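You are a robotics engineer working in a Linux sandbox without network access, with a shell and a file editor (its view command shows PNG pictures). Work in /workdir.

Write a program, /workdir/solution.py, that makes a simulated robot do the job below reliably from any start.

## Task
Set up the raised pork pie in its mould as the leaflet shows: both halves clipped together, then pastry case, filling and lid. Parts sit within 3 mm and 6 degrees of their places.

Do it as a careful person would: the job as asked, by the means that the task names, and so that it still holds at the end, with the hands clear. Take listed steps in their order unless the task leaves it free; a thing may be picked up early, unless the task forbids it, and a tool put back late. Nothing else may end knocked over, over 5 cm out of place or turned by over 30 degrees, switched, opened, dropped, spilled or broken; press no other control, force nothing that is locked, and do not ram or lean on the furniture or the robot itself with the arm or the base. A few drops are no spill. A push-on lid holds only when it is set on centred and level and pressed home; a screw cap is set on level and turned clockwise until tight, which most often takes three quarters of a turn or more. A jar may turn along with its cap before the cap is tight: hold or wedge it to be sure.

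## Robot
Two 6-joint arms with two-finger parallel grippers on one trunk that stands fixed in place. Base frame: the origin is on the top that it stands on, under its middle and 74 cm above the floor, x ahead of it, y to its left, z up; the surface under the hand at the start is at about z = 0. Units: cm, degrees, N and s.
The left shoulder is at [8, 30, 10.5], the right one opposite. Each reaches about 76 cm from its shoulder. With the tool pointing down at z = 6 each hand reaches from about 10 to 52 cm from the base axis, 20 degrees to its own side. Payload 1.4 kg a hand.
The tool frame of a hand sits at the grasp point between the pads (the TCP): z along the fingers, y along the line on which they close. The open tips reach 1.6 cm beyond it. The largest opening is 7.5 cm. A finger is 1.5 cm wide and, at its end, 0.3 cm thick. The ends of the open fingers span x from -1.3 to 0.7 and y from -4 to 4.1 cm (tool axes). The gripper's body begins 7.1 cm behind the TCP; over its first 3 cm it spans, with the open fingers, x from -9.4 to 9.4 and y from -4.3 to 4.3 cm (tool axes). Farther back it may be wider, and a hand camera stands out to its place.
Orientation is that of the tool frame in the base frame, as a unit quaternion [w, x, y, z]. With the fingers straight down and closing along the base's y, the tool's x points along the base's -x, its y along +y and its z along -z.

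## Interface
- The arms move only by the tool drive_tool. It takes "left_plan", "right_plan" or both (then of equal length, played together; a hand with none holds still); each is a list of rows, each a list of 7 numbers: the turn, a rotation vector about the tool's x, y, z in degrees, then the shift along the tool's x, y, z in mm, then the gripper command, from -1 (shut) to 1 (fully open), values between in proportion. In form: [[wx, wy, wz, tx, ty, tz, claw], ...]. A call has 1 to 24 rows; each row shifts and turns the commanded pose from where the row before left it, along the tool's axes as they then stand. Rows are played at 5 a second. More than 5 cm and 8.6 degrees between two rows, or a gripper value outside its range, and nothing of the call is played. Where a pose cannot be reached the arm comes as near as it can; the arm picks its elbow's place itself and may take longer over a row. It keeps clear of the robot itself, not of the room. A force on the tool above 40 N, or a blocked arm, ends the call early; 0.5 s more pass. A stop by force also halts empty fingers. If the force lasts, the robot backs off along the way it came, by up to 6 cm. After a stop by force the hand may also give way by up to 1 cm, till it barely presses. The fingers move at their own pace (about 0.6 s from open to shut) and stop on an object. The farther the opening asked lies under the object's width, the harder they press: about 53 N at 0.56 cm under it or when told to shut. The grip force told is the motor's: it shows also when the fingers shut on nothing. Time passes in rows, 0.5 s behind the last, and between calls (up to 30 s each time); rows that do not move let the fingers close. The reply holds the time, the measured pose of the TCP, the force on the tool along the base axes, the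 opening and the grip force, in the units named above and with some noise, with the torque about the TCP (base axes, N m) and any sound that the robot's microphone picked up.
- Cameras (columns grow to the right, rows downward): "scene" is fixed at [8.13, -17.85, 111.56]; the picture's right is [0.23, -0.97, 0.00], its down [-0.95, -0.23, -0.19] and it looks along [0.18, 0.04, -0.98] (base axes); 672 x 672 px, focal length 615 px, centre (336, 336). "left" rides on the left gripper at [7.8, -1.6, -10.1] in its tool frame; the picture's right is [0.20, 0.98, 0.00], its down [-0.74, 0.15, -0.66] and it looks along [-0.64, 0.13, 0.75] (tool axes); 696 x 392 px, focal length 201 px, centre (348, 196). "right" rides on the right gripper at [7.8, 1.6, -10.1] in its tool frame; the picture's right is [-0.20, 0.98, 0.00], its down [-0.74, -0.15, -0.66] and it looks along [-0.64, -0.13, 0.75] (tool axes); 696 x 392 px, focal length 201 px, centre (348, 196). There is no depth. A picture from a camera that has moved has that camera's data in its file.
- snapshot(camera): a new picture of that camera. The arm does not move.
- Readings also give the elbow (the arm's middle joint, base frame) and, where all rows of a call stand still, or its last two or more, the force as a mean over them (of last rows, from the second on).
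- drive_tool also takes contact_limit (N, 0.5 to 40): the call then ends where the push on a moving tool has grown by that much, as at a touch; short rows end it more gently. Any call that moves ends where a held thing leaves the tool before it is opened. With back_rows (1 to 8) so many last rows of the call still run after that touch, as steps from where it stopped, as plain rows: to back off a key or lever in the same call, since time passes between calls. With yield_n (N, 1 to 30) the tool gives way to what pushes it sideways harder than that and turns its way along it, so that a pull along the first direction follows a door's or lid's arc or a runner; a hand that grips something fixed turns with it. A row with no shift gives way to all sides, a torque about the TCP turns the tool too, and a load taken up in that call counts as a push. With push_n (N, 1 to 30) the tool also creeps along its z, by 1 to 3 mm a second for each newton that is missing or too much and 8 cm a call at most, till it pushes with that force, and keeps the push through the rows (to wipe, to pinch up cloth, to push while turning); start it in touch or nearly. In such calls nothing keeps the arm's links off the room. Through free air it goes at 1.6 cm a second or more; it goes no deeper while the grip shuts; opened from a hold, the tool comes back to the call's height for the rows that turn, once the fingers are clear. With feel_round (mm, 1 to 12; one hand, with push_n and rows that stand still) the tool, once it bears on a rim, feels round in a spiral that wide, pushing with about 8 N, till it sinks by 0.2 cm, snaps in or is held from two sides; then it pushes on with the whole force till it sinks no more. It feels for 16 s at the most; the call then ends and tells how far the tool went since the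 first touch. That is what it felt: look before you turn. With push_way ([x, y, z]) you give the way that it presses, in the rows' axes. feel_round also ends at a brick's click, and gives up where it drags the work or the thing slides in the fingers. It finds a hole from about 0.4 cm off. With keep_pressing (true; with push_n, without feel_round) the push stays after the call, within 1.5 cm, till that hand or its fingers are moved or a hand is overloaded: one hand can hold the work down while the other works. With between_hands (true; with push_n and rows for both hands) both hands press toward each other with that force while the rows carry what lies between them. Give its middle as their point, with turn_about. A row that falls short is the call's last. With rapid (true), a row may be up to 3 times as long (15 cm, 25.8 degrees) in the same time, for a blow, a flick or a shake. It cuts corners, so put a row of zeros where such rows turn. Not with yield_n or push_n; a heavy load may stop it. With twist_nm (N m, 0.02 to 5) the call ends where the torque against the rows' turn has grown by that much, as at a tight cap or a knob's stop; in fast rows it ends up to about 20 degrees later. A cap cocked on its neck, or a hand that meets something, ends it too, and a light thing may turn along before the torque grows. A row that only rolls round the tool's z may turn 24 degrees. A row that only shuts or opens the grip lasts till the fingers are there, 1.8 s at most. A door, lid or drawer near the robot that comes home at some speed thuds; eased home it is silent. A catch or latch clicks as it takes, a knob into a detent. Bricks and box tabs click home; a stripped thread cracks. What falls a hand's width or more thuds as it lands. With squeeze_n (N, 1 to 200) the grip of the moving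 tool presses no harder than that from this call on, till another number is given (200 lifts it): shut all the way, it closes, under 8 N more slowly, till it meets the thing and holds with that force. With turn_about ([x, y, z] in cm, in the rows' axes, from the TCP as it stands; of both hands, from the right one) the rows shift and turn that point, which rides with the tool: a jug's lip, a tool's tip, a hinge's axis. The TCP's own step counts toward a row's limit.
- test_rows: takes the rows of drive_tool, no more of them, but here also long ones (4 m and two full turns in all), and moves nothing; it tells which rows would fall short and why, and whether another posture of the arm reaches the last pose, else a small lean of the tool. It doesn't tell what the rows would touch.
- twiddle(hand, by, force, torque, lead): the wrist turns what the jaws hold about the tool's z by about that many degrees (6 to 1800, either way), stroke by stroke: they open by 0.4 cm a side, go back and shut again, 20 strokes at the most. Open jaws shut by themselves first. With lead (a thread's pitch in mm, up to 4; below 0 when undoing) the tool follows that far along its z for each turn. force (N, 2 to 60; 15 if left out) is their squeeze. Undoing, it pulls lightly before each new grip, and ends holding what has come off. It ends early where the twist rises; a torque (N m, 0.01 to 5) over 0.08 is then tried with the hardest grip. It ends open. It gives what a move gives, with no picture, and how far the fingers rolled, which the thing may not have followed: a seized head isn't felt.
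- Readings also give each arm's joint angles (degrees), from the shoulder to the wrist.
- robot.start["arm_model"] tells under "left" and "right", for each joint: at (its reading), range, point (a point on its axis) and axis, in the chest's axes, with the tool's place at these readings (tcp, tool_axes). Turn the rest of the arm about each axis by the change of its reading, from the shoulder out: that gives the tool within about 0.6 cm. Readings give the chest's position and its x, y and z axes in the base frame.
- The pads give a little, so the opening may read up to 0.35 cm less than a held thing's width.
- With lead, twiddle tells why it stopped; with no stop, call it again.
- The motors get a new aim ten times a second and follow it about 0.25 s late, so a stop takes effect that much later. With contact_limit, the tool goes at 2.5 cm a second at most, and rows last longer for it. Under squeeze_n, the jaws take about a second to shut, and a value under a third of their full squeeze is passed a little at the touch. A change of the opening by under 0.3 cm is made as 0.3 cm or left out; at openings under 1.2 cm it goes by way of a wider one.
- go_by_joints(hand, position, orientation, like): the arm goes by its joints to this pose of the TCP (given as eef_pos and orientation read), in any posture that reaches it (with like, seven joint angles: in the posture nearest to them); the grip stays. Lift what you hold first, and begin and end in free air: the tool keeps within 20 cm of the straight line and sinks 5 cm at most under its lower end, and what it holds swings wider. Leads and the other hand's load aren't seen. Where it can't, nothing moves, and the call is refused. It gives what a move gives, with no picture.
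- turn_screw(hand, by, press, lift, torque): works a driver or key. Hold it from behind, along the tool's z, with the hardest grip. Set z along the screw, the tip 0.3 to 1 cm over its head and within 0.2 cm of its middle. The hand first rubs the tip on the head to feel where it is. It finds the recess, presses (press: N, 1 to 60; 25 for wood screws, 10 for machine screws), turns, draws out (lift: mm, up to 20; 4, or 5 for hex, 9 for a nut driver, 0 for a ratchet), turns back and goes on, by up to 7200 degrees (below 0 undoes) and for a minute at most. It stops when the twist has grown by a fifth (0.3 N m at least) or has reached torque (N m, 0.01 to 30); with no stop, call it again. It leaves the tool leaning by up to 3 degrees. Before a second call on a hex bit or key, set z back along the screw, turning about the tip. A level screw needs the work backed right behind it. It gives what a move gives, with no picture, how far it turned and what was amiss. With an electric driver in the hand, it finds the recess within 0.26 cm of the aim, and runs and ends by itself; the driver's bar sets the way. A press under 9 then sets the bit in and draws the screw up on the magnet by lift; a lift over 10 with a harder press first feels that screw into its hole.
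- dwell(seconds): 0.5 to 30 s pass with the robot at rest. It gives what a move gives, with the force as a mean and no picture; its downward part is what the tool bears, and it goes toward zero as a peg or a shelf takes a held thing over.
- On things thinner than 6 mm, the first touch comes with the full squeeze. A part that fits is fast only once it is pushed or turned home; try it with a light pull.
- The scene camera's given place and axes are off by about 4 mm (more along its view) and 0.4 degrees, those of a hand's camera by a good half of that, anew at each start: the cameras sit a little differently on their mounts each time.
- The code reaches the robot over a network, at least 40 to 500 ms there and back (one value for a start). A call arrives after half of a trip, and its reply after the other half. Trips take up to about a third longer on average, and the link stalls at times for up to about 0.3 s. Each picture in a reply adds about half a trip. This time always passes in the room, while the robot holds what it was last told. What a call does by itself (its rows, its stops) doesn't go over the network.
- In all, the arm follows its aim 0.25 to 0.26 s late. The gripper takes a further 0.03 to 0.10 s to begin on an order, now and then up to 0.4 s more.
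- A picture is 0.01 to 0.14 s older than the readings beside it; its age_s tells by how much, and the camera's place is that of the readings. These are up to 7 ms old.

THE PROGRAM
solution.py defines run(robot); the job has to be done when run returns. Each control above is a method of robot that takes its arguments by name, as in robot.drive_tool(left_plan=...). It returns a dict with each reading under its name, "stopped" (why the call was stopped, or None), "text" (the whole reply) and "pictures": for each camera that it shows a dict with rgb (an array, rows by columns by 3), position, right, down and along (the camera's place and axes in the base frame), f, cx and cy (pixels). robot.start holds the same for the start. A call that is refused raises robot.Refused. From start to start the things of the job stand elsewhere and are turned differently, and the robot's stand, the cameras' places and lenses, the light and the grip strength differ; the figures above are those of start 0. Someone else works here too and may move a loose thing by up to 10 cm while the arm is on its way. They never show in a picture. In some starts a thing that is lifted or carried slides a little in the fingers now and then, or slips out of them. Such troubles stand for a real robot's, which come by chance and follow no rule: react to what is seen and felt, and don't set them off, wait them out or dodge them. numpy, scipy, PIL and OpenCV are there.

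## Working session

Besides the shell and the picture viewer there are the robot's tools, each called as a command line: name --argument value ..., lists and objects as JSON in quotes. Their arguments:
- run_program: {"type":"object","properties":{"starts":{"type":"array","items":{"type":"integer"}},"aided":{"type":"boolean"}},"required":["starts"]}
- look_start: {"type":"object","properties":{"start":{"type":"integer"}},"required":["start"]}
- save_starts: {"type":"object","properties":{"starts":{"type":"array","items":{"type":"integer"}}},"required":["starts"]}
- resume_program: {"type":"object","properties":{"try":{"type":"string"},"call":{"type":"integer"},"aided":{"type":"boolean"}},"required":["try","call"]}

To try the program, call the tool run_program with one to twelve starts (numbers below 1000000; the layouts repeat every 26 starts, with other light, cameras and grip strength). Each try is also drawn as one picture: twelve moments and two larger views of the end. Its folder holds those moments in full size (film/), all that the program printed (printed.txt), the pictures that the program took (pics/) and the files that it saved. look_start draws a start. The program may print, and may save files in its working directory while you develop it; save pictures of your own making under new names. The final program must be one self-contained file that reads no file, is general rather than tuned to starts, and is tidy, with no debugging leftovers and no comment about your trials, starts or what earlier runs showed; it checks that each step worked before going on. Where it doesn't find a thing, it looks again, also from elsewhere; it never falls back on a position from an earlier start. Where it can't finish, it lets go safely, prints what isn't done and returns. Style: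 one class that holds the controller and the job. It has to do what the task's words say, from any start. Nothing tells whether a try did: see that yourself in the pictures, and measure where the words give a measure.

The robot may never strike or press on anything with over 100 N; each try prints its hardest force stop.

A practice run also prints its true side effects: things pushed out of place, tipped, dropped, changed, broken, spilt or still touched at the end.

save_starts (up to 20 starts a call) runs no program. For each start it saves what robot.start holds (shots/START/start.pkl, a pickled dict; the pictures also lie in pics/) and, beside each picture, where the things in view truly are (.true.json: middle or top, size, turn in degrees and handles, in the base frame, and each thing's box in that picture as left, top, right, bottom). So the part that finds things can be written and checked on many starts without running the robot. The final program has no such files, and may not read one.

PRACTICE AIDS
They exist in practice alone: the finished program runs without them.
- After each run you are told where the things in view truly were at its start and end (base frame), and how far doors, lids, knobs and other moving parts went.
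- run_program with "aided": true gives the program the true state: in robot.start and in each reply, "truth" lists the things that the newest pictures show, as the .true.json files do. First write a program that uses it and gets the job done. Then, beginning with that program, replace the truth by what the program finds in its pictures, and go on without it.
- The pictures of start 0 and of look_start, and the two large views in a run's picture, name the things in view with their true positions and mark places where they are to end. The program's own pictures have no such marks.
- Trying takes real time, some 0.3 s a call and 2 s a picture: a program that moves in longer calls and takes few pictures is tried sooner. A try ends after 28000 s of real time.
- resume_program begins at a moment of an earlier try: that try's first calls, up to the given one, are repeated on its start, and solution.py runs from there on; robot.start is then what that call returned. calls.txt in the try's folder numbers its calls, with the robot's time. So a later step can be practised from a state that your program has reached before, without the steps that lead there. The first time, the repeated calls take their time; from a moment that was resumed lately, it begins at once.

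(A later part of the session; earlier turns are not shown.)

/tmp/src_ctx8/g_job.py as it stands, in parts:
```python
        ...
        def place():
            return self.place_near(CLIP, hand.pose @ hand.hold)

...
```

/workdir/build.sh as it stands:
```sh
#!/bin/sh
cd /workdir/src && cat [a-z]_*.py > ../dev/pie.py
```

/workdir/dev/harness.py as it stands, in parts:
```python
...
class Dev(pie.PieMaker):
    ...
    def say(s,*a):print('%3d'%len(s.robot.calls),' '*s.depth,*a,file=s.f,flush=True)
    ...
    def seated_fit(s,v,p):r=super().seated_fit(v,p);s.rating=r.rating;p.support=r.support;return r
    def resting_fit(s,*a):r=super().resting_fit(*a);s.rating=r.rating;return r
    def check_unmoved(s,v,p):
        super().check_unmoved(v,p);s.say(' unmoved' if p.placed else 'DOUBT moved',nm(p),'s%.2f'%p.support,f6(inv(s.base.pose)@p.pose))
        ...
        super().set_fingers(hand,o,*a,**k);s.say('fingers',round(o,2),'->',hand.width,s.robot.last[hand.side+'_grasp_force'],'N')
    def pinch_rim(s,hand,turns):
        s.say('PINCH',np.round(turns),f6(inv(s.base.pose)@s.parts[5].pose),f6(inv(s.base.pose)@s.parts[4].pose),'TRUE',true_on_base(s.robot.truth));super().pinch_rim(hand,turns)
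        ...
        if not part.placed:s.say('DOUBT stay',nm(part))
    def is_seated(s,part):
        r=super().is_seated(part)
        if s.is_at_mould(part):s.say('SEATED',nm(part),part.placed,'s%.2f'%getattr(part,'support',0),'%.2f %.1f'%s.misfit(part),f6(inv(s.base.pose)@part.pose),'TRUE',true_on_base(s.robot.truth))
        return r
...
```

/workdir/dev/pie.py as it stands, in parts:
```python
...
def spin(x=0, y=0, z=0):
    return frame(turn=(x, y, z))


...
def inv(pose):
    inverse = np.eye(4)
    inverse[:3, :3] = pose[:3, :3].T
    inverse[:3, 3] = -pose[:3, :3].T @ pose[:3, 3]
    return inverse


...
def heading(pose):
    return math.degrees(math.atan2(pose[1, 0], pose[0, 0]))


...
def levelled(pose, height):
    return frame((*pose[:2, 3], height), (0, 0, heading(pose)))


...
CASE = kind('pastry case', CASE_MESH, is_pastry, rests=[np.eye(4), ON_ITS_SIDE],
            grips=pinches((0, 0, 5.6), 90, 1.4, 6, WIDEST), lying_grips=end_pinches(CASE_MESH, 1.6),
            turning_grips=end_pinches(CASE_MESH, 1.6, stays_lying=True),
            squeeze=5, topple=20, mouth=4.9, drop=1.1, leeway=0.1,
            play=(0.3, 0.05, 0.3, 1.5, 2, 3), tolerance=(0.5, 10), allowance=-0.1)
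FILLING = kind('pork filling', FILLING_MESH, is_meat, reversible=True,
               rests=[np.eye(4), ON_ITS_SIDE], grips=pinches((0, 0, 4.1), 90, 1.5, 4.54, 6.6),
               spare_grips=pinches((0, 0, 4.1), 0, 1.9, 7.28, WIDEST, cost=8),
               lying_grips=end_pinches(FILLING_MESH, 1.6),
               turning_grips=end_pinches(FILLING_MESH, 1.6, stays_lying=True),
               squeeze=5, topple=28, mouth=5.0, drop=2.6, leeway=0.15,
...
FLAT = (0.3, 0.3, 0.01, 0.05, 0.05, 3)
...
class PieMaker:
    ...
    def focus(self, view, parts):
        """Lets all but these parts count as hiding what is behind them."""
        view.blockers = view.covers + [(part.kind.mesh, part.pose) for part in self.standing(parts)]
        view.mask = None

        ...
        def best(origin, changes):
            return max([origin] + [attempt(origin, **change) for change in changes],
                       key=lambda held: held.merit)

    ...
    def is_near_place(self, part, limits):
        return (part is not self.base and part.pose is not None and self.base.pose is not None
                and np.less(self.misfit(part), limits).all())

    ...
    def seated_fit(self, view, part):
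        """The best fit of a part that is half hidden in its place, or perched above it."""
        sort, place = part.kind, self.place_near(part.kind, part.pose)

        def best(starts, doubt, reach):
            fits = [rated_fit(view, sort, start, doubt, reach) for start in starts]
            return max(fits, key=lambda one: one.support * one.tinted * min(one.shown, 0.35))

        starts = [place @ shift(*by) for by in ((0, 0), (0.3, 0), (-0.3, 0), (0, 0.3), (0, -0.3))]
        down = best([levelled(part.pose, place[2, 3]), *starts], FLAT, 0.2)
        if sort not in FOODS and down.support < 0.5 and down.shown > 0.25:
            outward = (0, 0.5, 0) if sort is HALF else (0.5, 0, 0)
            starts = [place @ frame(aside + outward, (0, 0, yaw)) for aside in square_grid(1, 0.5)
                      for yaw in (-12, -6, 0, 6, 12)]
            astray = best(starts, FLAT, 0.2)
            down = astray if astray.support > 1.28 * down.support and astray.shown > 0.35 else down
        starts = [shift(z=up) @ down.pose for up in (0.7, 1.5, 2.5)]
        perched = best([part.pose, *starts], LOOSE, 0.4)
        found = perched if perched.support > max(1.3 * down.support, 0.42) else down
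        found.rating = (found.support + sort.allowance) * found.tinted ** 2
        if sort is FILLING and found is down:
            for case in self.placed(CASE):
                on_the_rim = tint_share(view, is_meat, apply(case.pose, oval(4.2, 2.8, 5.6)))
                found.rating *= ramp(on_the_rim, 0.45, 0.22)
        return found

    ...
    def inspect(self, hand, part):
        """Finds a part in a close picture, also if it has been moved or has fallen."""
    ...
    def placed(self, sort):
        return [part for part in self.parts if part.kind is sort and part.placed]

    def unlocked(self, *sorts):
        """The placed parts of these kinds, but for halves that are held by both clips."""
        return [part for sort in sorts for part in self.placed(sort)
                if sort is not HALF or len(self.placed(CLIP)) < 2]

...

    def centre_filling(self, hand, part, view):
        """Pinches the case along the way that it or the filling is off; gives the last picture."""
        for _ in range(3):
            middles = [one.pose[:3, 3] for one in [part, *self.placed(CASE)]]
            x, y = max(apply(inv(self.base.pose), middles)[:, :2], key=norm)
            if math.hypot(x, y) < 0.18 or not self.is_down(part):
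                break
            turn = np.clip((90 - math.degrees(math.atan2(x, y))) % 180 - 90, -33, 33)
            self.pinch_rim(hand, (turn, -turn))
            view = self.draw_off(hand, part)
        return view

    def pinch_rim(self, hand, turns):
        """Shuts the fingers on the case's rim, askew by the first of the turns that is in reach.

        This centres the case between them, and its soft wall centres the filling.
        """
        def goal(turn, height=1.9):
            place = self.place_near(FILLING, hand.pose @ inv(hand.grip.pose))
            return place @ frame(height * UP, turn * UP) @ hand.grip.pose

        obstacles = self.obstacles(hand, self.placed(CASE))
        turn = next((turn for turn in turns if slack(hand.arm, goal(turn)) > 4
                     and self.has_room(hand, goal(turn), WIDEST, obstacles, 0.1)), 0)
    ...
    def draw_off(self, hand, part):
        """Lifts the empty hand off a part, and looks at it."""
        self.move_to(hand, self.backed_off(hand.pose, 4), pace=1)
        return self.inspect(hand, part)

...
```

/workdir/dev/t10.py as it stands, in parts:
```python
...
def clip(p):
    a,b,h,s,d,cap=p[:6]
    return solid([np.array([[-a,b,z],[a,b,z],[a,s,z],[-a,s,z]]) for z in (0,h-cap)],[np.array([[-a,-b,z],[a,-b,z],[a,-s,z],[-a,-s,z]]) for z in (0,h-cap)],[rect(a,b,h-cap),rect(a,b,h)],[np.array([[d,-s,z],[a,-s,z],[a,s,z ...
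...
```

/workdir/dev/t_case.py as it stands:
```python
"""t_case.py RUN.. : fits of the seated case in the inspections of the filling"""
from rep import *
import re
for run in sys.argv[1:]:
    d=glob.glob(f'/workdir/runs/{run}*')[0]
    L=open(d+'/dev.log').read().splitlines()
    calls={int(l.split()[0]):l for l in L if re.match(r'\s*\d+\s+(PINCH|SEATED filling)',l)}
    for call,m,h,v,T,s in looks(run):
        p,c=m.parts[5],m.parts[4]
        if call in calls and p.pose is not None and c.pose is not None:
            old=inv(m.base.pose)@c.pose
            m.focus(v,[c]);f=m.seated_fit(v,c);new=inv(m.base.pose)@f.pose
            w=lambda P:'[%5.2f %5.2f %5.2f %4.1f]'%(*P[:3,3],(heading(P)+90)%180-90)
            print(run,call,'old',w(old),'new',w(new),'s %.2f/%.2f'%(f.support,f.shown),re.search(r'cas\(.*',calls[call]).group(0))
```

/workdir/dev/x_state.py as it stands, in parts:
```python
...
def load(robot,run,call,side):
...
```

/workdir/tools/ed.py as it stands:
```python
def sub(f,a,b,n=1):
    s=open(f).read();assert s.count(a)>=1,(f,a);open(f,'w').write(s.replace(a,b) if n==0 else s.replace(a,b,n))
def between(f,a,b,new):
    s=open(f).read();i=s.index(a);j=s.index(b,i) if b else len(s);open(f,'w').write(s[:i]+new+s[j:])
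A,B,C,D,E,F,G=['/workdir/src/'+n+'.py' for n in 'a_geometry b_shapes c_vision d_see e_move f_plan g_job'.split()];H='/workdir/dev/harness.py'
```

```bash
cd /workdir; for f in $(grep -l PINCH runs/04[5-9]_*/dev.log runs/05*/dev.log); do awk -v f=$f '/PINCH/{p=1; t=$3} p&&/look/{e=$NF" "$(NF-1)" "$(NF-2)} p&&/fingers 0 ->/{print f,t,$0,e} /SEATED filling/{p=0}' $f; done | cut -c6-120; sed -n '/^def pinches/,/^def /p' src/b_shapes.py; grep -n "def misfit" -A8 src/*.py;  grep -n "def place_near" -A8 src/*.py
```

```text
047_start114/dev.log [ 245  fingers 0 -> 5.52 4.9 N 0/0) 0 0.0
048_start149/dev.log [ 379  fingers 0 -> 6.4 4.2 N 0/0) 1 -0.0
048_start149/dev.log [ 392  fingers 0 -> 6.3 3.8 N 0/0) 1 -0.0
048_start151/dev.log [ 423  fingers 0 -> 5.47 6.1 N 0/0) 0 -0.0
048_start152/dev.log [-33. 402  fingers 0 -> 6.12 5.6 N 0/0) 0 -0.0
048_start152/dev.log [-33. 413  fingers 0 -> 6.11 5.8 N 0/0) 0 -0.0
048_start153/dev.log [ 354  fingers 0 -> 5.42 5.4 N 0/0) -1 0.0
048_start154/dev.log [-7. 282  fingers 0 -> 6.63 7.8 N 0/0) 1 0.0
048_start154/dev.log [-7. 285  fingers 0 -> 5.51 4.7 N 0/0) 1 0.0
048_start154/dev.log [-11. 296  fingers 0 -> 6.7 4.9 N 0/0) 2 0.0
048_start154/dev.log [-11. 299  fingers 0 -> 5.47 5.8 N 0/0) 2 0.0
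048_start154/dev.log [-11. 308  fingers 0 -> 6.66 7.4 N 0/0) 2 0.0
048_start154/dev.log [-11. 311  fingers 0 -> 5.47 5.4 N 0/0) 2 0.0
051_start163/dev.log [ 126  fingers 0 -> 6.15 3.4 N 0/0) -0 -0.0
052_start183/dev.log [-33. 267  fingers 0 -> 6.39 2.5 N 0/0) -0 0.0
052_start197/dev.log [ 318  fingers 0 -> 6.18 3.6 N 0/0) -0 0.0
052_start197/dev.log [ 336  fingers 0 -> 6.15 4.4 N 0/0) 0 0.0
052_start205/dev.log [-33. 337  fingers 0 -> 6.12 5.4 N 0/0) -0 0.0
053_start188/dev.log [ 310  fingers 0 -> 6.04 4.0 N 0/0) 2 -0.0
053_start188/dev.log [ 327  fingers 0 -> 6.03 3.4 N 0/0) 1 -0.0
053_start188/dev.log [ 342  fingers 0 -> 5.79 5.8 N 0/0) 0 -0.0
def pinches(point, across, depth, width, opening, cost=0, leans=LEANS):
    """Ways to close the fingers along the heading `across`, `depth` deep below a top point."""
    side_view = np.array([(back + share * (0.57 - back), 0, z) for share in (0, 1)
                          for z in np.arange(1.5, -2, -0.05) for back in [0.8 * z - 1.92]])
    grips = []
    for lean, turn in itertools.product(leans, (-90, 90)):
        tool = POINTING_DOWN @ spin(y=lean)
        x, _, z = apply(tool, side_view).T
        touching = x[z < z.min() + depth]
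        tool[:3, 3] = -(touching.min() + touching.max()) / 2, 0, -z.min() - depth
        grips.append(Record(pose=frame(point, (0, 0, across + turn)) @ tool, width=width,
                            opening=opening, cost=cost + ((lean + 8) / 15) ** 2, rest=None))
    return grips


def end_pinches(mesh, depth, x=0.0, rest=ON_ITS_SIDE, stays_lying=False):
src/f_plan.py:33:    def misfit(self, part):
src/f_plan.py-34-        """How far a part's middle is from its place, and how far it is turned."""
src/f_plan.py-35-        middle = frame(part.kind.mesh.middle)
src/f_plan.py-36-        return apart(self.place_near(part.kind, part.pose) @ middle, part.pose @ middle)
src/f_plan.py-37-
src/f_plan.py-38-    @staticmethod
src/f_plan.py-39-    def strain(hand, poses, margin):
src/f_plan.py-40-        """A cost for working near the joints' limits; infinite within the margin of one."""
src/f_plan.py-41-        least = math.inf
src/f_plan.py:28:    def place_near(self, sort, pose):
src/f_plan.py-29-        """The leaflet's place for a thing that is near it."""
src/f_plan.py-30-        return min((self.base.pose @ spin(z=turn) @ PLACES[sort.name] for turn in (0, 180)),
src/f_plan.py-31-                   key=lambda place: apart(place, pose)[1])
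src/f_plan.py-32-
src/f_plan.py-33-    def misfit(self, part):
src/f_plan.py-34-        """How far a part's middle is from its place, and how far it is turned."""
src/f_plan.py-35-        middle = frame(part.kind.mesh.middle)
src/f_plan.py-36-        return apart(self.place_near(part.kind, part.pose) @ middle, part.pose @ middle)
```

```bash
cd /workdir; cp -r src /tmp/src_ctx16a; PYTHONPATH=tools python3 - <<'EOF'
from ed import *
between(G,'    def centre_filling(','    def pinch_rim(','''    def centre_filling(self, hand, part, view):
        """Pinches the case along the way that it or the filling is off; gives the last picture.

        A pinch also turns both of them its way, so it is set against a turn that they have.
        """
        for limit in (0.19, 0.21, 0.21, 0.23):
            for case in self.placed(CASE):
                self.measure_again(view, case)
            poses = [inv(self.base.pose) @ one.pose for one in [part, *self.placed(CASE)]]
            x, y = max((pose[:2, 3] for pose in poses), key=norm)
            yaw = max(((heading(pose) + 90) % 180 - 90 for pose in poses), key=abs)
            centred = math.hypot(x, y) < limit
            if centred and abs(yaw) < 4.5 or not self.is_near_place(part, (0.7, 20)):
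                break
            turn = (90 - math.degrees(math.atan2(x, y))) % 180 - 90
            if centred or turn * yaw > 0 and abs(yaw) > 3:
                turn = -5 * yaw
            turn = np.clip(turn, -33, 33)
            self.pinch_rim(hand, (turn, -turn if abs(yaw) < 2 else turn / 2))
            view = self.draw_off(hand, part)
        return view

''')
between(G,'    def check_unmoved(','    def is_seated(','''    def measure_again(self, view, part):
        """Updates the pose of a placed part, if enough of it shows; gives whether it did."""
        self.focus(view, [part])
        found = self.seated_fit(view, part)
        if found.support > 0.35 and found.shown > 0.3:
            part.pose = found.pose
        return part.pose is found.pose

    def check_unmoved(self, view, part):
        """Has a placed part looked at again if it seems to have been pushed away."""
        limits = (0.35 + 0.1 * part.doubts, 6)
        if self.measure_again(view, part) and not self.is_near_place(part, limits):
            part.placed, part.doubts = False, part.doubts + 1

''')
sub(D,'''        down = best([levelled(part.pose, place[2, 3]), *starts], FLAT, 0.2)
''','''        starts += [place @ spin(z=yaw) for yaw in (-7, 7) if sort in (CASE, FILLING)]
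        down = best([levelled(part.pose, place[2, 3]), *starts], FLAT, 0.2)
''')
EOF
./build.sh; cd dev; export OMP_NUM_THREADS=1; python3 t_case.py 053_start188 048_start154; grep -n "check_unmoved\|pinch_rim\|centre_filling" -A7 harness.py | head -60
```

```text
053_start188 299 old [ 0.04  0.03  0.69  3.7] new [-0.07  0.16  0.70  1.1] s 0.67/0.75 cas(0 0.2 0.0 1/0) fil(-0.1 0.2 0.1 0/0)
053_start188 313 old [-0.04  0.10  0.69  2.5] new [-0.16  0.18  0.70  3.4] s 0.67/0.73 cas(-0.2 0.2 0.0 3/0) fil(-0.1 0.2 0.1 8/0)
053_start188 330 old [-0.20  0.16  0.69  3.6] new [-0.09  0.09  0.70  4.4] s 0.68/0.74 cas(-0.1 0.1 0.0 4/0) fil(-0.1 0.1 0.1 9/0)
053_start188 345 old [-0.13  0.08  0.68  4.1] new [ 0.17  0.09  0.70  9.7] s 0.65/0.72 cas(0.2 0.1 0.0 10/0) fil(0.2 0.1 0.1 12/0)
048_start154 271 old [ 0.02 -0.19  0.70 -1.6] new [-0.09 -0.21  0.70 -2.6] s 0.72/0.74 cas(-0.1 -0.2 0.0 -3/0) fil(0 -0.3 0.1 -5/0)
048_start154 288 old [-0.04 -0.24  0.70 -2.3] new [ 0.02 -0.05  0.70 -4.2] s 0.72/0.74 cas(0 0 0.0 -4/0) fil(0 0 0.1 -4/0)
048_start154 302 old [-0.04 -0.24  0.70 -2.3] new [ 0.06  0.01  0.70 -3.7] s 0.73/0.73 cas(0 0 0.0 -4/0) fil(0 0 0.1 -5/0)
048_start154 314 old [-0.04 -0.24  0.70 -2.3] new [ 0.05  0.01  0.70 -3.6] s 0.72/0.73 cas(0 0 0.0 -4/0) fil(0 0 0.1 -5/0)
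67:    def check_unmoved(s,v,p):
68:        super().check_unmoved(v,p);s.say(' unmoved' if p.placed else 'DOUBT moved',nm(p),'s%.2f'%p.support,f6(inv(s.base.pose)@p.pose))
69-    def take_stock(s,v):
70-        super().take_stock(v);t=[]
71-        for p in [s.base]+s.parts:
72-            if p.placed or any(p is h.part for h in s.hands):continue
73-            e=p.pose is not None and s.robot.truth and vs_truth(s,p,s.robot.truth)
74-            if p.pose is None:t.append(nm(p)+' MISSING')
75-            elif e and (norm(e[0])>1.4 or abs(e[1])>8 or abs(e[2][0]-e[2][1])>9):t.append(f'{nm(p)} off {e[0].round(0)} {e[1]:.0f} {e[2]}')
--
87:    def pinch_rim(s,hand,turns):
88:        s.say('PINCH',np.round(turns),f6(inv(s.base.pose)@s.parts[5].pose),f6(inv(s.base.pose)@s.parts[4].pose),'TRUE',true_on_base(s.robot.truth));super().pinch_rim(hand,turns)
89-    def back_off(s):
90-        import sys;s.setbacks+=1;s.say('SETBACK',sys.exc_info()[1]);super().back_off()
91-    def check_stay(s,v,part):
92-        super().check_stay(v,part)
93-        if not part.placed:s.say('DOUBT stay',nm(part))
94-    def is_seated(s,part):
95-        r=super().is_seated(part)
```

```bash
cd /workdir; cat dev/x_state.py; sed -n '340,350p' runs/053_start188/calls.txt | cut -c1-150;  wc -l runs/053_start188/calls.txt; head -3 runs/053_start188/calls.txt | cut -c1-200
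```

```text
"""dev only: rebuilds the controller's state at a call of an earlier try (for resume_program)."""
import pickle,sys
sys.path.insert(0,'/workdir/dev')
from harness import *
class Shim:
    def __init__(s,robot,start):s.r=robot;s.start=start;s.Refused=robot.Refused
    def __getattr__(s,n):return getattr(s.r,n)
def load(robot,run,call,side):
    start,calls=pickle.load(open(f'/workdir/runs/{run}/calls.pkl','rb'));states=pickle.load(open(f'/workdir/runs/{run}/states.pkl','rb'))
    now=robot.start;m=Dev(Rec(Shim(robot,start)))
    st=[q for q in states if q['call']<=call+1][-1];m.board=st['board'];todo=list(m.parts)
    for n,pose,placed in st['parts']:
        p=m.base if n=='base' else [p for p in todo if nm(p)==n][0]
        todo=[q for q in todo if q is not p];p.pose,p.placed=pose,placed
    for h in m.hands:
        m.take_readings(h,now);h.aim=h.read.copy();h.opening=h.width
    h=[h for h in m.hands if h.side==side][0];h.mount=inv(st['tool'])@st['cam'];h.mounts=[h.mount[:3,3]]*5;m.locate(h,st['tool']);h.sightings.append((h.read,h.offset,np.zeros(3)))
    g=[q for q in states if q['call']<=call and q['grasp'] is not None and q['held']][-1]
    sort=[p.kind for p in m.parts if nm(p)==g['held'][0]][0];h.grip=min(sort.grips,key=lambda q:sum(apart(inv(q.pose),g['grasp'])))
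    return m,h
def carry_on(robot,run,call):
    """goes on with the job from a call at which no part is held"""
    start,calls=pickle.load(open(f'/workdir/runs/{run}/calls.pkl','rb'));states=[q for q in pickle.load(open(f'/workdir/runs/{run}/states.pkl','rb')) if q['call']<=call]
    now=robot.start;r=Rec(Shim(robot,start));m=Dev(r);st=states[-1];m.board=st['board'];todo=list(m.parts)
    for n,pose,placed in st['parts']:
        p=m.base if n=='base' else [p for p in todo if nm(p)==n][0]
        todo=[q for q in todo if q is not p];p.pose,p.placed=pose,placed;p.put_in=placed
    for p in todo:
        if st['held'] and nm(p)==st['held'][0]:p.left_at=st['held'][1]
    for h in m.hands:
        for q in states:
            if q['side']==h.side:
                m.take_readings(h,[c[2] for c in calls[:q['call']] if c[0]=='drive_tool'][-1]);m.locate(h,q['tool']);m.learn_errors(h)
                h.mount=inv(q['tool'])@q['cam'];h.mounts=[h.mount[:3,3]]*5
        m.take_readings(h,now);h.aim=h.read.copy();h.opening=h.width
    m.get_bearings=lambda:None
    try:m.run()
    except Exception as e:m.say(traceback.format_exc());print('FAILED',repr(e)[:300])
    pickle.dump((r.start,r.calls),open('calls.pkl','wb'));pickle.dump(m.states,open('states.pkl','wb'))
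340 929.1 s drive_tool
341 929.2 s snapshot
342 934.7 s drive_tool
343 940.1 s drive_tool
344 943.6 s drive_tool
345 943.7 s snapshot
346 947.4 s drive_tool
347 947.4 s snapshot
348 950.6 s drive_tool
349 950.7 s snapshot
350 953.5 s drive_tool
559 runs/053_start188/calls.txt
1 0.1 s snapshot
2 5.8 s drive_tool
3 8.3 s drive_tool
```

```bash
cd /workdir; sed -n '517,522p' runs/053_start188/calls.txt; cat > solution.py <<'EOF'
import sys
sys.path.insert(0,'/workdir/dev')
from x_state import *
def run(robot):
    m,h=load(robot,'053_start188',345,'right')
    part=m.parts[5];part.put_in=True;part.placed=False
    view=m.inspect(h,part)
    view=m.centre_filling(h,part,view)
    for o in m.unlocked(HALF,CLIP):m.check_unmoved(view,o)
    m.is_seated(part)
EOF
```

```text
517 1301.4 s drive_tool
518 1305.3 s drive_tool
519 1305.3 s snapshot
520 1312.4 s drive_tool
521 1317.7 s drive_tool
522 1322.7 s drive_tool
```

resume_program --try "053_start188" --call 519 --aided true

```text
start 188: the program crashed; ended at 1310 s after 1 calls; force stops 0; side effects: none; picture: runs/054_start188/film.png
truly, at the start (base frame, cm): mould half middle [39.3, 27.6, 4.1], turned 98.0 degrees; mould half middle [47.5, 21.9, 4.1], turned 99.0 degrees; mould clip middle [24.5, 16.0, 4.3], turned -90.0 degrees; mould clip middle [24.5, -10.0, 4.3], turned -90.0 degrees; pastry case middle [45.7, -3.2, 4.3], turned -102.0 degrees; pork filling middle [24.2, -18.5, 3.6], turned -90.0 degrees; pastry lid middle [33.5, -17.0, 3.7], turned -90.0 degrees; mould base middle [34.0, 3.0, 1.9], turned -90.0 degrees; red prep board middle [34.0, 3.0, 1.8], turned -90.0 degrees; pork pie leaflet middle [64.3, -5.4, 13.3], turned -87.0 degrees
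truly, at the end (base frame, cm): mould half middle [32.9, 1.7, 4.7], turned -64.0 degrees; mould half middle [29.1, 1.1, 4.4], turned 115.0 degrees; mould clip middle [34.7, -5.4, 4.7], turned -37.0 degrees; mould clip middle [31.0, 17.1, 2.1], turned -49.0 degrees; pastry case middle [43.2, 0.3, 4.3], turned -91.0 degrees; pork filling middle [24.3, -18.6, 3.6], turned -90.0 degrees; pastry lid middle [33.5, -17.0, 3.7], turned -90.0 degrees; mould base middle [33.5, 2.5, 1.9], turned -87.0 degrees; red prep board middle [34.0, 3.0, 1.8], turned -90.0 degrees; pork pie leaflet middle [64.3, -5.4, 13.3], turned -87.0 degrees
Traceback (most recent call last):
  File "solution.py", line 7, in run
    view=m.inspect(h,part)
  File "/workdir/dev/harness.py", line 63, in inspect
    r=super().inspect(hand,part);e=s.robot.truth and vs_truth(s,part,s.robot.truth)
  File "/workdir/dev/pie.py", line 1393, in inspect
    self.give_up_on(part, 'is not where it was')
    ~~~~~~~~~~~~~~~^^^^^^^^^^^^^^^^^^^^^^^^^^^^^
  File "/workdir/dev/pie.py", line 1411, in give_up_on
    raise Setback(f'the {part.kind.name} {reason}')
pie.Setback: the pork filling is not where it was
```

```bash
cd /workdir; cat > solution.py <<'EOF'
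import sys
sys.path.insert(0,'/workdir/dev')
from x_state import *
def run(robot):
    m,h=load(robot,'052_start197',339,'right' if 'look r' in [l for l in open('/workdir/runs/052_start197/dev.log') if l.startswith('339  look')][0] else 'left')
    part=m.parts[5];part.put_in=True;part.placed=False
    view=m.inspect(h,part)
    for n in (2,3):
        for k in range(n):
            m.pinch_rim(h,(33,33) if n==2 else (-33,-33));view=m.draw_off(h,part);m.measure_again(view,m.parts[4])
        m.say('NOW CENTRE')
        view=m.centre_filling(h,part,view)
        for o in m.unlocked(HALF,CLIP):m.check_unmoved(view,o)
        m.is_seated(part);part.placed=False
EOF
```

```text
(no output)
```

resume_program --try "052_start197" --call 339 --aided true

```text
start 197: the program ran to its end; ended at 1195 s after 182 calls; force stops 0; side effects: none; picture: runs/055_start197/film.png
truly, at the start (base frame, cm): mould half middle [25.0, 0.8, 4.1], turned -83.0 degrees; mould half middle [40.9, 19.7, 4.1], turned 89.0 degrees; mould clip middle [24.5, 16.0, 4.3], turned -90.0 degrees; mould clip middle [24.5, -10.0, 4.3], turned -90.0 degrees; pastry case middle [44.0, -13.2, 4.3], turned -66.0 degrees; pork filling middle [43.6, -26.6, 3.1], turned 50.0 degrees; pastry lid middle [33.5, -17.0, 3.7], turned -90.0 degrees; mould base middle [34.0, 3.0, 1.9], turned -90.0 degrees; red prep board middle [34.0, 3.0, 1.8], turned -90.0 degrees; pork pie leaflet middle [65.7, 8.9, 13.3], turned -88.0 degrees
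truly, at the end (base frame, cm): mould half middle [35.6, 2.8, 4.4], turned -92.0 degrees; mould half middle [32.2, 2.9, 4.4], turned 88.0 degrees; mould clip middle [34.1, 9.2, 4.6], turned 88.0 degrees; mould clip middle [33.6, -3.4, 4.6], turned -92.0 degrees; pastry case middle [33.9, 2.9, 5.0], turned 84.0 degrees; pork filling middle [33.9, 2.9, 4.8], turned 86.0 degrees; pastry lid middle [33.5, -17.0, 3.7], turned -90.0 degrees; mould base middle [34.0, 3.0, 1.9], turned -90.0 degrees; red prep board middle [34.0, 3.0, 1.8], turned -90.0 degrees; pork pie leaflet middle [65.7, 8.9, 13.3], turned -88.0 degrees
```

```bash
cd /workdir; grep "PINCH\|NOW\|SEATED\|DOUBT\|fingers 0" runs/055_start197/dev.log | cut -c1-290
```

```text
  1  PINCH [33 33] [-0.15 -0.07 1.30|0.1 0.1 -175.6] [-0.16 -0.04 0.71|-0.0 -0.0 1.0] TRUE hal(0 0.05 0.0 0/0) hal(0 -0.05 0.0 1/0) cli(-0.05 -0.1 0.0 0/0) cli(0.15 0 0.0 0/0) cas(-0.1 -0.1 0.0 1/0) fil(-0.1 -0.1 0.1 5/0)
 12  fingers 0 -> 6.06 4.4 N
 15  PINCH [33 33] [-0.10 -0.07 1.30|-0.0 0.0 -173.8] [-0.13 -0.09 0.70|0.0 -0.1 0.8] TRUE hal(0 0.05 0.0 0/0) hal(0 -0.05 0.0 1/0) cli(-0.05 -0.1 0.0 0/0) cli(0.15 0 0.0 0/0) cas(-0.1 -0.1 0.0 1/0) fil(-0.1 -0.1 0.1 6/0)
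 29  fingers 0 -> 6.06 4.8 N
 32  NOW CENTRE
 32  PINCH [-31. -15.] [-0.11 -0.04 1.30|0.1 0.0 -173.9] [-0.15 -0.07 0.70|-0.0 -0.0 0.8] TRUE hal(0 -0.05 0.0 1/0) hal(0 -0.05 0.0 1/0) cli(-0.05 -0.1 0.0 0/0) cli(0.15 0 0.0 0/0) cas(-0.1 -0.1 0.0 2/0) fil(-0.1 -0.1 0.1 7/0)
 52  fingers 0 -> 6.54 3.8 N
 55  PINCH [-32. -16.] [-0.08 0.04 1.30|0.1 0.0 -173.6] [-0.05 0.05 0.70|0.0 0.0 2.0] TRUE hal(0 -0.05 0.0 1/0) hal(0 -0.05 0.0 1/0) cli(-0.05 -0.1 0.0 0/0) cli(0.15 0 0.0 0/0) cas(0 0.1 0.0 1/0) fil(0 0.1 0.1 5/0)
 67  fingers 0 -> 6.51 4.7 N
 70  PINCH [-33. -16.] [-0.06 0.04 1.30|-0.0 0.0 -173.5] [-0.03 0.07 0.70|0.0 -0.0 1.5] TRUE hal(0 0.05 0.0 0/0) hal(0 -0.05 0.0 1/0) cli(-0.05 -0.1 0.0 0/0) cli(0.15 0 0.0 0/0) cas(0 0.1 0.0 1/0) fil(0 0.1 0.1 4/0)
 76  fingers 0 -> 6.45 4.6 N
 79  PINCH [-29. -15.] [-0.08 0.06 1.30|0.1 0.0 -174.2] [-0.02 0.09 0.70|0.0 -0.0 1.3] TRUE hal(0 0.05 0.0 0/0) hal(0 -0.05 0.0 1/0) cli(-0.05 -0.1 0.0 0/0) cli(0.15 0 0.0 0/0) cas(0 0.1 0.0 1/0) fil(0 0.1 0.1 2/0)
 91  fingers 0 -> 6.0 6.5 N
 94  SEATED filling True s0.52 0.20 4.9 [0.20 0.05 1.30|-0.0 0.0 175.1] TRUE hal(0.2 0.05 0.0 -2/0) hal(0.1 -0.15 0.0 -2/0) cli(-0.05 0.2 0.0 -2/0) cli(0.25 -0.3 0.0 -2/0) cas(0.2 0.1 0.0 -5/0) fil(0.2 0.1 0.1 -5/0)
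 94  PINCH [-33 -33] [0.20 0.05 1.30|-0.0 0.0 175.1] [-0.04 0.10 0.70|0.0 -0.0 1.3] TRUE hal(0.2 0.05 0.0 -2/0) hal(0.1 -0.15 0.0 -2/0) cli(-0.05 0.2 0.0 -2/0) cli(0.25 -0.3 0.0 -2/0) cas(0.2 0.1 0.0 -5/0) fil(0.2 0.1 0.1 -5/0)
100  fingers 0 -> 5.91 4.0 N
103  PINCH [-33 -33] [0.24 0.05 1.30|0.0 -0.0 172.1] [0.25 0.05 0.70|-0.0 0.0 -6.5] TRUE hal(0.2 0.05 0.0 -2/0) hal(0.1 -0.15 0.0 -2/0) cli(-0.05 0.2 0.0 -2/0) cli(0.25 -0.3 0.0 -2/0) cas(0.3 0 0.0 -7/0) fil(0.3 0 0.1 -9/0)
111  fingers 0 -> 5.79 6.0 N
114  PINCH [-33 -33] [0.25 -0.03 1.30|0.0 -0.0 170.8] [0.25 -0.03 0.70|-0.0 0.0 -8.4] TRUE hal(0.2 -0.05 0.0 -3/0) hal(0.1 -0.25 0.0 -3/0) cli(-0.05 0.2 0.0 -3/0) cli(0.25 -0.5 0.0 -3/0) cas(0.3 0 0.0 -9/0) fil(0.3 0 0.1 -11/0)
120  fingers 0 -> 5.82 7.6 N
123  NOW CENTRE
123  PINCH [33. 16.] [0.26 -0.04 1.30|-0.1 -0.0 170.1] [0.25 -0.03 0.70|-0.0 0.0 -8.5] TRUE hal(0.2 -0.05 0.0 -3/0) hal(0.1 -0.25 0.0 -3/0) cli(-0.05 0.2 0.0 -3/0) cli(0.25 -0.5 0.0 -3/0) cas(0.3 0 0.0 -9/0) fil(0.3 0 0.1 -11/0)
137  fingers 0 -> 6.6 4.2 N
140  PINCH [33. 16.] [0.07 -0.01 1.30|-0.1 -0.0 171.6] [0.05 -0.03 0.70|0.0 -0.0 -7.0] TRUE hal(0.1 0.05 0.0 -3/0) hal(0 -0.15 0.0 -3/0) cli(-0.05 0.3 0.0 -3/0) cli(0.25 -0.4 0.0 -3/0) cas(0.1 0 0.0 -6/0) fil(0.1 0 0.1 -7/0)
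155  fingers 0 -> 6.57 4.4 N
158  PINCH [33. 16.] [0.05 0.05 1.30|0.0 -0.0 172.8] [0.03 0.01 0.70|0.0 -0.1 -6.3] TRUE hal(0.1 0.05 0.0 -3/0) hal(0 -0.15 0.0 -3/0) cli(-0.05 0.3 0.0 -3/0) cli(0.25 -0.4 0.0 -3/0) cas(0.1 0 0.0 -6/0) fil(0.1 0 0.1 -6/0)
168  fingers 0 -> 6.54 4.2 N
171  PINCH [33. 16.] [0.03 0.03 1.30|-0.1 0.0 173.5] [0.02 0.00 0.70|-0.0 -0.1 -6.2] TRUE hal(0.1 -0.05 0.0 -3/0) hal(0.1 -0.15 0.0 -3/0) cli(-0.05 0.2 0.0 -2/0) cli(0.25 -0.4 0.0 -2/0) cas(0.1 0 0.0 -6/0) fil(0.1 0 0.1 -6/0)
179  fingers 0 -> 6.42 4.7 N
182  DOUBT moved clip s0.60 [6.29 -0.47 0.30|-0.0 0.0 -3.6]
182  SEATED filling True s0.64 0.08 5.4 [0.08 -0.04 1.30|-0.1 0.0 174.6] TRUE hal(0.2 -0.05 0.0 -2/0) hal(0.1 -0.15 0.0 -2/0) cli(-0.05 0.1 0.0 -2/0) cli(0.25 -0.4 0.0 -2/0) cas(0.1 -0.1 0.0 -6/0) fil(0.1 -0.1 0.1 -4/0)
```

```bash
cd /workdir; PYTHONPATH=tools python3 - <<'EOF'
from ed import *
sub(G,'''                turn = -5 * yaw
''','''                turn = np.clip(-4 * yaw, -25, 25)
''')
EOF
./build.sh; cp stub.py solution.py; cat stub.py; cat dev/inject.json; rm -rf /tmp/src_ctx16b; cp -r src /tmp/src_ctx16b
```

```text
import sys
sys.path.insert(0,'/workdir/dev')
import harness
def run(robot): harness.go(robot)
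{"max":30}
```

run_program --starts '[208,212,219,233,211,221,228,230,232,226,213,222]' --aided true

```text
start 208: the program ran to its end; ended at 714 s after 290 calls; force stops 0; side effects: none; picture: runs/056_start208/film.png
truly, at the start (base frame, cm): mould half middle [28.0, -5.2, 4.1], turned -19.0 degrees; mould half middle [44.2, -12.6, 4.1], turned 18.0 degrees; mould clip middle [24.5, -14.0, 4.3], turned -90.0 degrees; mould clip middle [24.5, -40.0, 4.3], turned -90.0 degrees; pastry case middle [45.8, -46.5, 4.3], turned 142.0 degrees; pork filling middle [16.8, -48.5, 2.3], turned 92.0 degrees; pastry lid middle [33.5, -47.0, 3.7], turned -90.0 degrees; mould base middle [34.0, -27.0, 1.9], turned -90.0 degrees; red prep board middle [34.0, -27.0, 1.8], turned -90.0 degrees
truly, at the end (base frame, cm): mould half middle [32.2, -26.9, 4.4], turned 90.0 degrees; mould half middle [35.6, -27.0, 4.4], turned -90.0 degrees; mould clip middle [33.9, -20.8, 4.6], turned 90.0 degrees; mould clip middle [34.0, -33.2, 4.6], turned -89.0 degrees; pastry case middle [33.9, -27.1, 5.0], turned -90.0 degrees; pastry lid middle [34.0, -27.1, 8.6], turned -90.0 degrees
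Setback: the pastry case is not where it was.
The pie is set up.

start 212: the program ran to its end; ended at 823 s after 353 calls; force stops 0; side effects: none; picture: runs/056_start212/film.png
truly, at the start (base frame, cm): mould half middle [23.5, -9.3, 4.1], turned 1.0 degrees; mould half middle [44.3, -23.1, 4.1], turned -96.0 degrees; mould clip middle [24.5, -19.0, 4.3], turned -90.0 degrees; mould clip middle [24.5, -45.0, 4.3], turned -90.0 degrees; pastry case middle [45.4, -40.5, 4.3], turned -109.0 degrees; pork filling middle [23.6, -33.6, 3.6], turned -139.0 degrees; pastry lid middle [33.5, -52.0, 3.7], turned -90.0 degrees; mould base middle [34.0, -32.0, 1.9], turned -90.0 degrees; red prep board middle [34.0, -32.0, 1.8], turned -90.0 degrees
truly, at the end (base frame, cm): mould half middle [32.2, -32.1, 4.4], turned 90.0 degrees; mould clip middle [33.9, -25.9, 4.6], turned 90.0 degrees; mould clip middle [33.9, -38.2, 4.6], turned -90.0 degrees; pastry case middle [34.0, -32.0, 5.0], turned 90.0 degrees; pastry lid middle [34.1, -32.0, 8.6], turned -91.0 degrees; mould base middle [34.0, -32.1, 1.9], turned -90.0 degrees; red prep board middle [34.0, -32.0, 1.8], turned -90.0 degrees
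The mould half is 0.4 cm and 3 degrees off its place.
The mould clip is 0.3 cm and 1 degrees off its place.
Setback: the pastry case has slipped out.
The pie is set up.

start 219: the program ran to its end; ended at 739 s after 301 calls; force stops 0; side effects: none; picture: runs/056_start219/film.png
truly, at the start (base frame, cm): mould half middle [27.2, -3.0, 4.1], turned -90.0 degrees; mould half middle [42.9, -18.6, 4.1], turned 95.0 degrees; mould clip middle [19.5, -9.0, 4.3], turned -90.0 degrees; mould clip middle [19.5, -35.0, 4.3], turned -90.0 degrees; pastry case middle [38.2, -38.2, 4.3], turned 165.0 degrees; pork filling middle [15.7, -42.1, 3.6], turned 149.0 degrees; pastry lid middle [28.5, -42.0, 3.7], turned -90.0 degrees; mould base middle [29.0, -22.0, 1.9], turned -90.0 degrees; red prep board middle [29.0, -22.0, 1.8], turned -90.0 degrees
truly, at the end (base frame, cm): mould half middle [27.3, -22.0, 4.4], turned 90.0 degrees; mould clip middle [29.0, -15.9, 4.6], turned 90.0 degrees; mould clip middle [28.9, -28.1, 4.6], turned -90.0 degrees; pastry case middle [29.0, -22.0, 5.0], turned -91.0 degrees; pastry lid middle [29.2, -22.1, 8.6], turned -90.0 degrees
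The pie is set up.

start 233: the program ran to its end; ended at 797 s after 317 calls; force stops 0; side effects: none; picture: runs/056_start233/film.png
truly, at the start (base frame, cm): mould half middle [28.4, -7.4, 4.1], turned 82.0 degrees; mould half middle [36.7, -13.0, 4.1], turned -90.0 degrees; mould clip middle [19.5, -19.0, 4.3], turned -90.0 degrees; mould clip middle [19.5, -45.0, 4.3], turned -90.0 degrees; pastry case middle [40.5, -53.8, 4.3], turned 42.0 degrees; pork filling middle [10.8, -45.5, 2.3], turned 100.0 degrees; pastry lid middle [28.5, -52.0, 3.7], turned -90.0 degrees; mould base middle [29.0, -32.0, 1.9], turned -90.0 degrees; red prep board middle [29.0, -32.0, 1.8], turned -90.0 degrees
truly, at the end (base frame, cm): mould half middle [27.3, -32.0, 4.4], turned 89.0 degrees; mould half middle [30.7, -32.0, 4.4], turned -91.0 degrees; mould clip middle [29.1, -25.9, 4.6], turned 89.0 degrees; mould clip middle [28.9, -38.2, 4.6], turned -91.0 degrees; pastry case middle [28.9, -32.0, 5.0], turned -91.0 degrees; pastry lid middle [29.0, -32.1, 8.6], turned -90.0 degrees
Setback: the mould half has slipped out.
The pie is set up.

start 211: the program ran to its end; ended at 1902 s after 559 calls; force stops 0; side effects: none; picture: runs/056_start211/film.png
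truly, at the start (base frame, cm): mould half middle [25.1, 0.3, 4.1], turned -43.0 degrees; mould half middle [38.7, -3.2, 4.1], turned -92.0 degrees; mould clip middle [24.5, -35.0, 4.3], turned -90.0 degrees; pastry case middle [44.9, -34.2, 4.3], turned -161.0 degrees; pork filling middle [25.6, -52.3, 2.7], turned 173.0 degrees; pastry lid middle [33.5, -42.0, 3.7], turned -90.0 degrees; mould base middle [34.0, -22.0, 1.9], turned -90.0 degrees; red prep board middle [34.0, -22.0, 1.8], turned -90.0 degrees; pork pie leaflet middle [62.4, -24.7, 13.3], turned -87.0 degrees
truly, at the end (base frame, cm): mould half middle [32.3, -22.1, 4.4], turned 90.0 degrees; mould half middle [35.7, -22.1, 4.4], turned -90.0 degrees; mould clip middle [34.0, -16.0, 4.6], turned 90.0 degrees; mould clip middle [33.9, -28.2, 4.6], turned -91.0 degrees; pastry case middle [34.0, -22.0, 5.0], turned -90.0 degrees; pastry lid middle [34.0, -22.1, 8.6], turned -91.0 degrees
Setback: the mould half cannot be reached.
Setback: the mould half is not where it was.
Setback: the mould half is not where it was.
Setback: the mould half cannot be reached.
Setback: the mould half cannot be reached.
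Setback: the mould half is not where it was.
Setback: the mould half cannot be reached.
Setback: the mould half is not where it was.
Setback: the mould half cannot be reached.
Setback: the mould half is not where it was.
Setback: the mould half is not where it was.
Setback: the mould half cannot be reached.
Setback: the mould half is not where it was.
Setback: the mould half is not where it was.
Setback: the mould half cannot be reached.
The mould clip is 0.3 cm and 1 degrees off its place.
The mould clip is 0.3 cm and 1 degrees off its place.
The mould clip is 0.2 cm and 0 degrees off its place.
Setback: the pastry lid has slipped out.
Setback: the pastry lid has slipped out.
The pie is set up.

start 221: the program ran to its end; ended at 793 s after 317 calls; force stops 0; side effects: none; picture: runs/056_start221/film.png
truly, at the start (base frame, cm): mould half middle [27.9, 1.2, 3.8], turned 106.0 degrees; mould half middle [36.7, -8.0, 4.1], turned -90.0 degrees; mould clip middle [19.5, -14.0, 4.3], turned -90.0 degrees; mould clip middle [19.5, -40.0, 4.3], turned -90.0 degrees; pastry case middle [38.5, -47.0, 4.3], turned -90.0 degrees; pork filling middle [18.8, -54.2, 3.6], turned 146.0 degrees; pastry lid middle [28.5, -47.0, 3.7], turned -90.0 degrees; mould base middle [29.0, -27.0, 1.9], turned -90.0 degrees; red prep board middle [29.0, -27.0, 1.8], turned -90.0 degrees
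truly, at the end (base frame, cm): mould half middle [27.2, -26.9, 4.4], turned 90.0 degrees; mould clip middle [28.9, -20.7, 4.6], turned 90.0 degrees; mould clip middle [28.9, -33.2, 4.6], turned -90.0 degrees; pastry case middle [28.9, -26.9, 5.0], turned 90.0 degrees; pastry lid middle [29.0, -27.0, 8.6], turned -91.0 degrees
Setback: the mould half has slipped out.
The pie is set up.

start 228: the program ran to its end; ended at 850 s after 281 calls; force stops 0; side effects: none; picture: runs/056_start228/film.png
truly, at the start (base frame, cm): mould half middle [16.5, -2.4, 3.9], turned -174.0 degrees; mould half middle [39.2, -8.3, 4.1], turned -169.0 degrees; mould clip middle [19.5, -14.0, 4.3], turned -90.0 degrees; mould clip middle [19.5, -40.0, 4.3], turned -90.0 degrees; pastry case middle [40.4, -40.4, 4.3], turned 103.0 degrees; pork filling middle [41.7, -59.7, 2.3], turned -156.0 degrees; pastry lid middle [28.5, -47.0, 3.7], turned -90.0 degrees; mould base middle [29.0, -27.0, 1.9], turned -90.0 degrees; red prep board middle [29.0, -27.0, 1.8], turned -90.0 degrees
truly, at the end (base frame, cm): mould half middle [30.6, -27.0, 4.4], turned -90.0 degrees; mould half middle [27.3, -27.0, 4.4], turned 90.0 degrees; mould clip middle [28.9, -20.9, 4.6], turned 90.0 degrees; mould clip middle [28.9, -33.2, 4.6], turned -90.0 degrees; pastry case middle [29.0, -27.0, 5.0], turned -90.0 degrees; pastry lid middle [29.1, -27.1, 8.6], turned -90.0 degrees
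The pie is set up.

start 230: the program ran to its end; ended at 730 s after 293 calls; force stops 0; side effects: none; picture: runs/056_start230/film.png
truly, at the start (base frame, cm): mould half middle [25.7, 4.2, 4.1], turned 167.0 degrees; mould half middle [45.9, -12.1, 4.1], turned 80.0 degrees; mould clip middle [24.5, -9.0, 4.3], turned -90.0 degrees; mould clip middle [24.5, -35.0, 4.3], turned -90.0 degrees; pastry case middle [46.6, -30.8, 4.3], turned 90.0 degrees; pork filling middle [28.0, -54.2, 2.3], turned -1.0 degrees; pastry lid middle [33.5, -42.0, 3.7], turned -90.0 degrees
truly, at the end (base frame, cm): mould half middle [32.2, -22.0, 4.4], turned 90.0 degrees; mould clip middle [33.8, -15.8, 4.6], turned 90.0 degrees; mould clip middle [33.9, -28.1, 4.6], turned -90.0 degrees; pastry case middle [34.0, -22.0, 5.0], turned -88.0 degrees; pastry lid middle [34.1, -22.1, 8.6], turned -89.0 degrees
The pie is set up.

start 232: the program ran to its end; ended at 1404 s after 463 calls; force stops 0; side effects: none; picture: runs/056_start232/film.png
truly, at the start (base frame, cm): mould half middle [25.0, -3.3, 2.5], turned -125.0 degrees; mould half middle [41.7, -13.0, 4.1], turned -90.0 degrees; mould clip middle [24.5, -19.0, 4.3], turned -90.0 degrees; mould clip middle [24.5, -45.0, 4.3], turned -90.0 degrees; pastry case middle [45.2, -38.4, 4.3], turned 75.0 degrees; pork filling middle [24.0, -56.4, 3.6], turned 26.0 degrees; pastry lid middle [33.5, -52.0, 3.7], turned -90.0 degrees; mould base middle [34.0, -32.0, 1.9], turned -90.0 degrees; red prep board middle [34.0, -32.0, 1.8], turned -90.0 degrees
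truly, at the end (base frame, cm): mould half middle [35.6, -32.0, 4.4], turned -89.0 degrees; mould half middle [32.2, -32.0, 4.4], turned 90.0 degrees; mould clip middle [33.9, -25.8, 4.6], turned 90.0 degrees; mould clip middle [34.0, -38.3, 4.6], turned -90.0 degrees; pastry case middle [33.9, -31.9, 5.0], turned -89.0 degrees; pork filling middle [34.0, -32.0, 4.8], turned 90.0 degrees; pastry lid middle [34.0, -31.9, 8.6], turned -91.0 degrees
Setback: the mould half is not where it was.
The mould clip is 0.3 cm and 0 degrees off its place.
Setback: the pastry lid does not go in.
The mould clip seems to have left its place.
The pastry lid is 0.2 cm and 2 degrees off its place.
The pie is set up.

start 226: the program ran to its end; ended at 847 s after 370 calls; force stops 0; side effects: none; picture: runs/056_start226/film.png
truly, at the start (base frame, cm): mould half middle [30.0, 21.8, 3.6], turned -35.0 degrees; mould half middle [46.2, 6.7, 4.1], turned -107.0 degrees; mould clip middle [24.5, 6.0, 4.3], turned -90.0 degrees; mould clip middle [24.5, -20.0, 4.3], turned -90.0 degrees; pastry case middle [45.5, -14.2, 4.3], turned 97.0 degrees; pork filling middle [24.1, -37.2, 2.9], turned -46.0 degrees; pastry lid middle [33.5, -27.0, 3.7], turned -90.0 degrees; mould base middle [34.0, -7.0, 1.9], turned -90.0 degrees; red prep board middle [34.0, -7.0, 1.8], turned -90.0 degrees; pork pie leaflet middle [62.2, -0.3, 13.3], turned -87.0 degrees
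truly, at the end (base frame, cm): mould half middle [35.8, -7.0, 4.4], turned -91.0 degrees; mould half middle [32.4, -7.1, 4.4], turned 90.0 degrees; mould clip middle [34.1, -0.9, 4.6], turned 90.0 degrees; mould clip middle [34.0, -13.2, 4.6], turned -90.0 degrees; pastry case middle [34.0, -7.0, 5.0], turned 90.0 degrees; pork filling middle [33.9, -7.0, 4.8], turned -89.0 degrees; pastry lid middle [34.0, -7.1, 8.6], turned -89.0 degrees
Setback: the pork filling has slipped out.
The pastry lid is 0.2 cm and 1 degrees off its place.
The pie is set up.

start 213: the program ran to its end; ended at 712 s after 304 calls; force stops 0; side effects: none; picture: runs/056_start213/film.png
truly, at the start (base frame, cm): mould half middle [13.4, -15.4, 3.7], turned -165.0 degrees; mould half middle [40.3, -20.6, 4.1], turned -117.0 degrees; mould clip middle [19.5, -24.0, 4.3], turned -90.0 degrees; mould clip middle [19.5, -50.0, 4.3], turned -90.0 degrees; pastry case middle [40.0, -33.9, 4.3], turned -36.0 degrees; pork filling middle [19.3, -62.5, 3.6], turned 51.0 degrees; pastry lid middle [28.5, -57.0, 3.7], turned -90.0 degrees; mould base middle [29.0, -37.0, 1.9], turned -90.0 degrees; red prep board middle [29.0, -37.0, 1.8], turned -90.0 degrees; pork pie leaflet middle [57.1, -37.4, 13.3], turned -88.0 degrees
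truly, at the end (base frame, cm): mould half middle [27.3, -37.0, 4.4], turned 90.0 degrees; mould clip middle [29.1, -31.0, 4.6], turned 90.0 degrees; mould clip middle [28.9, -43.1, 4.6], turned -91.0 degrees; pastry case middle [29.1, -36.9, 5.0], turned -90.0 degrees; pastry lid middle [29.2, -36.9, 8.6], turned -91.0 degrees
The mould half is 0.3 cm and 0 degrees off its place.
The mould clip is 0.3 cm and 0 degrees off its place.
The pie is set up.

start 222: the program ran to its end; ended at 632 s after 266 calls; force stops 0; side effects: none; picture: runs/056_start222/film.png
truly, at the start (base frame, cm): mould half middle [20.2, -0.2, 4.1], turned -169.0 degrees; mould half middle [29.7, -9.8, 4.1], turned -4.0 degrees; mould clip middle [19.5, -9.0, 4.3], turned -90.0 degrees; mould clip middle [19.5, -35.0, 4.3], turned -90.0 degrees; pastry case middle [38.5, -42.0, 4.3], turned -90.0 degrees; pork filling middle [18.9, -28.2, 3.6], turned 136.0 degrees; pastry lid middle [28.5, -42.0, 3.7], turned -90.0 degrees; mould base middle [29.0, -22.0, 1.9], turned -90.0 degrees; red prep board middle [29.0, -22.0, 1.8], turned -90.0 degrees
truly, at the end (base frame, cm): mould half middle [27.3, -22.0, 4.4], turned 90.0 degrees; mould clip middle [29.0, -15.8, 4.6], turned 90.0 degrees; mould clip middle [28.9, -28.1, 4.6], turned -90.0 degrees; pastry case middle [29.0, -22.0, 5.0], turned 90.0 degrees; pastry lid middle [29.1, -22.0, 8.6], turned -90.0 degrees
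The pie is set up.
```

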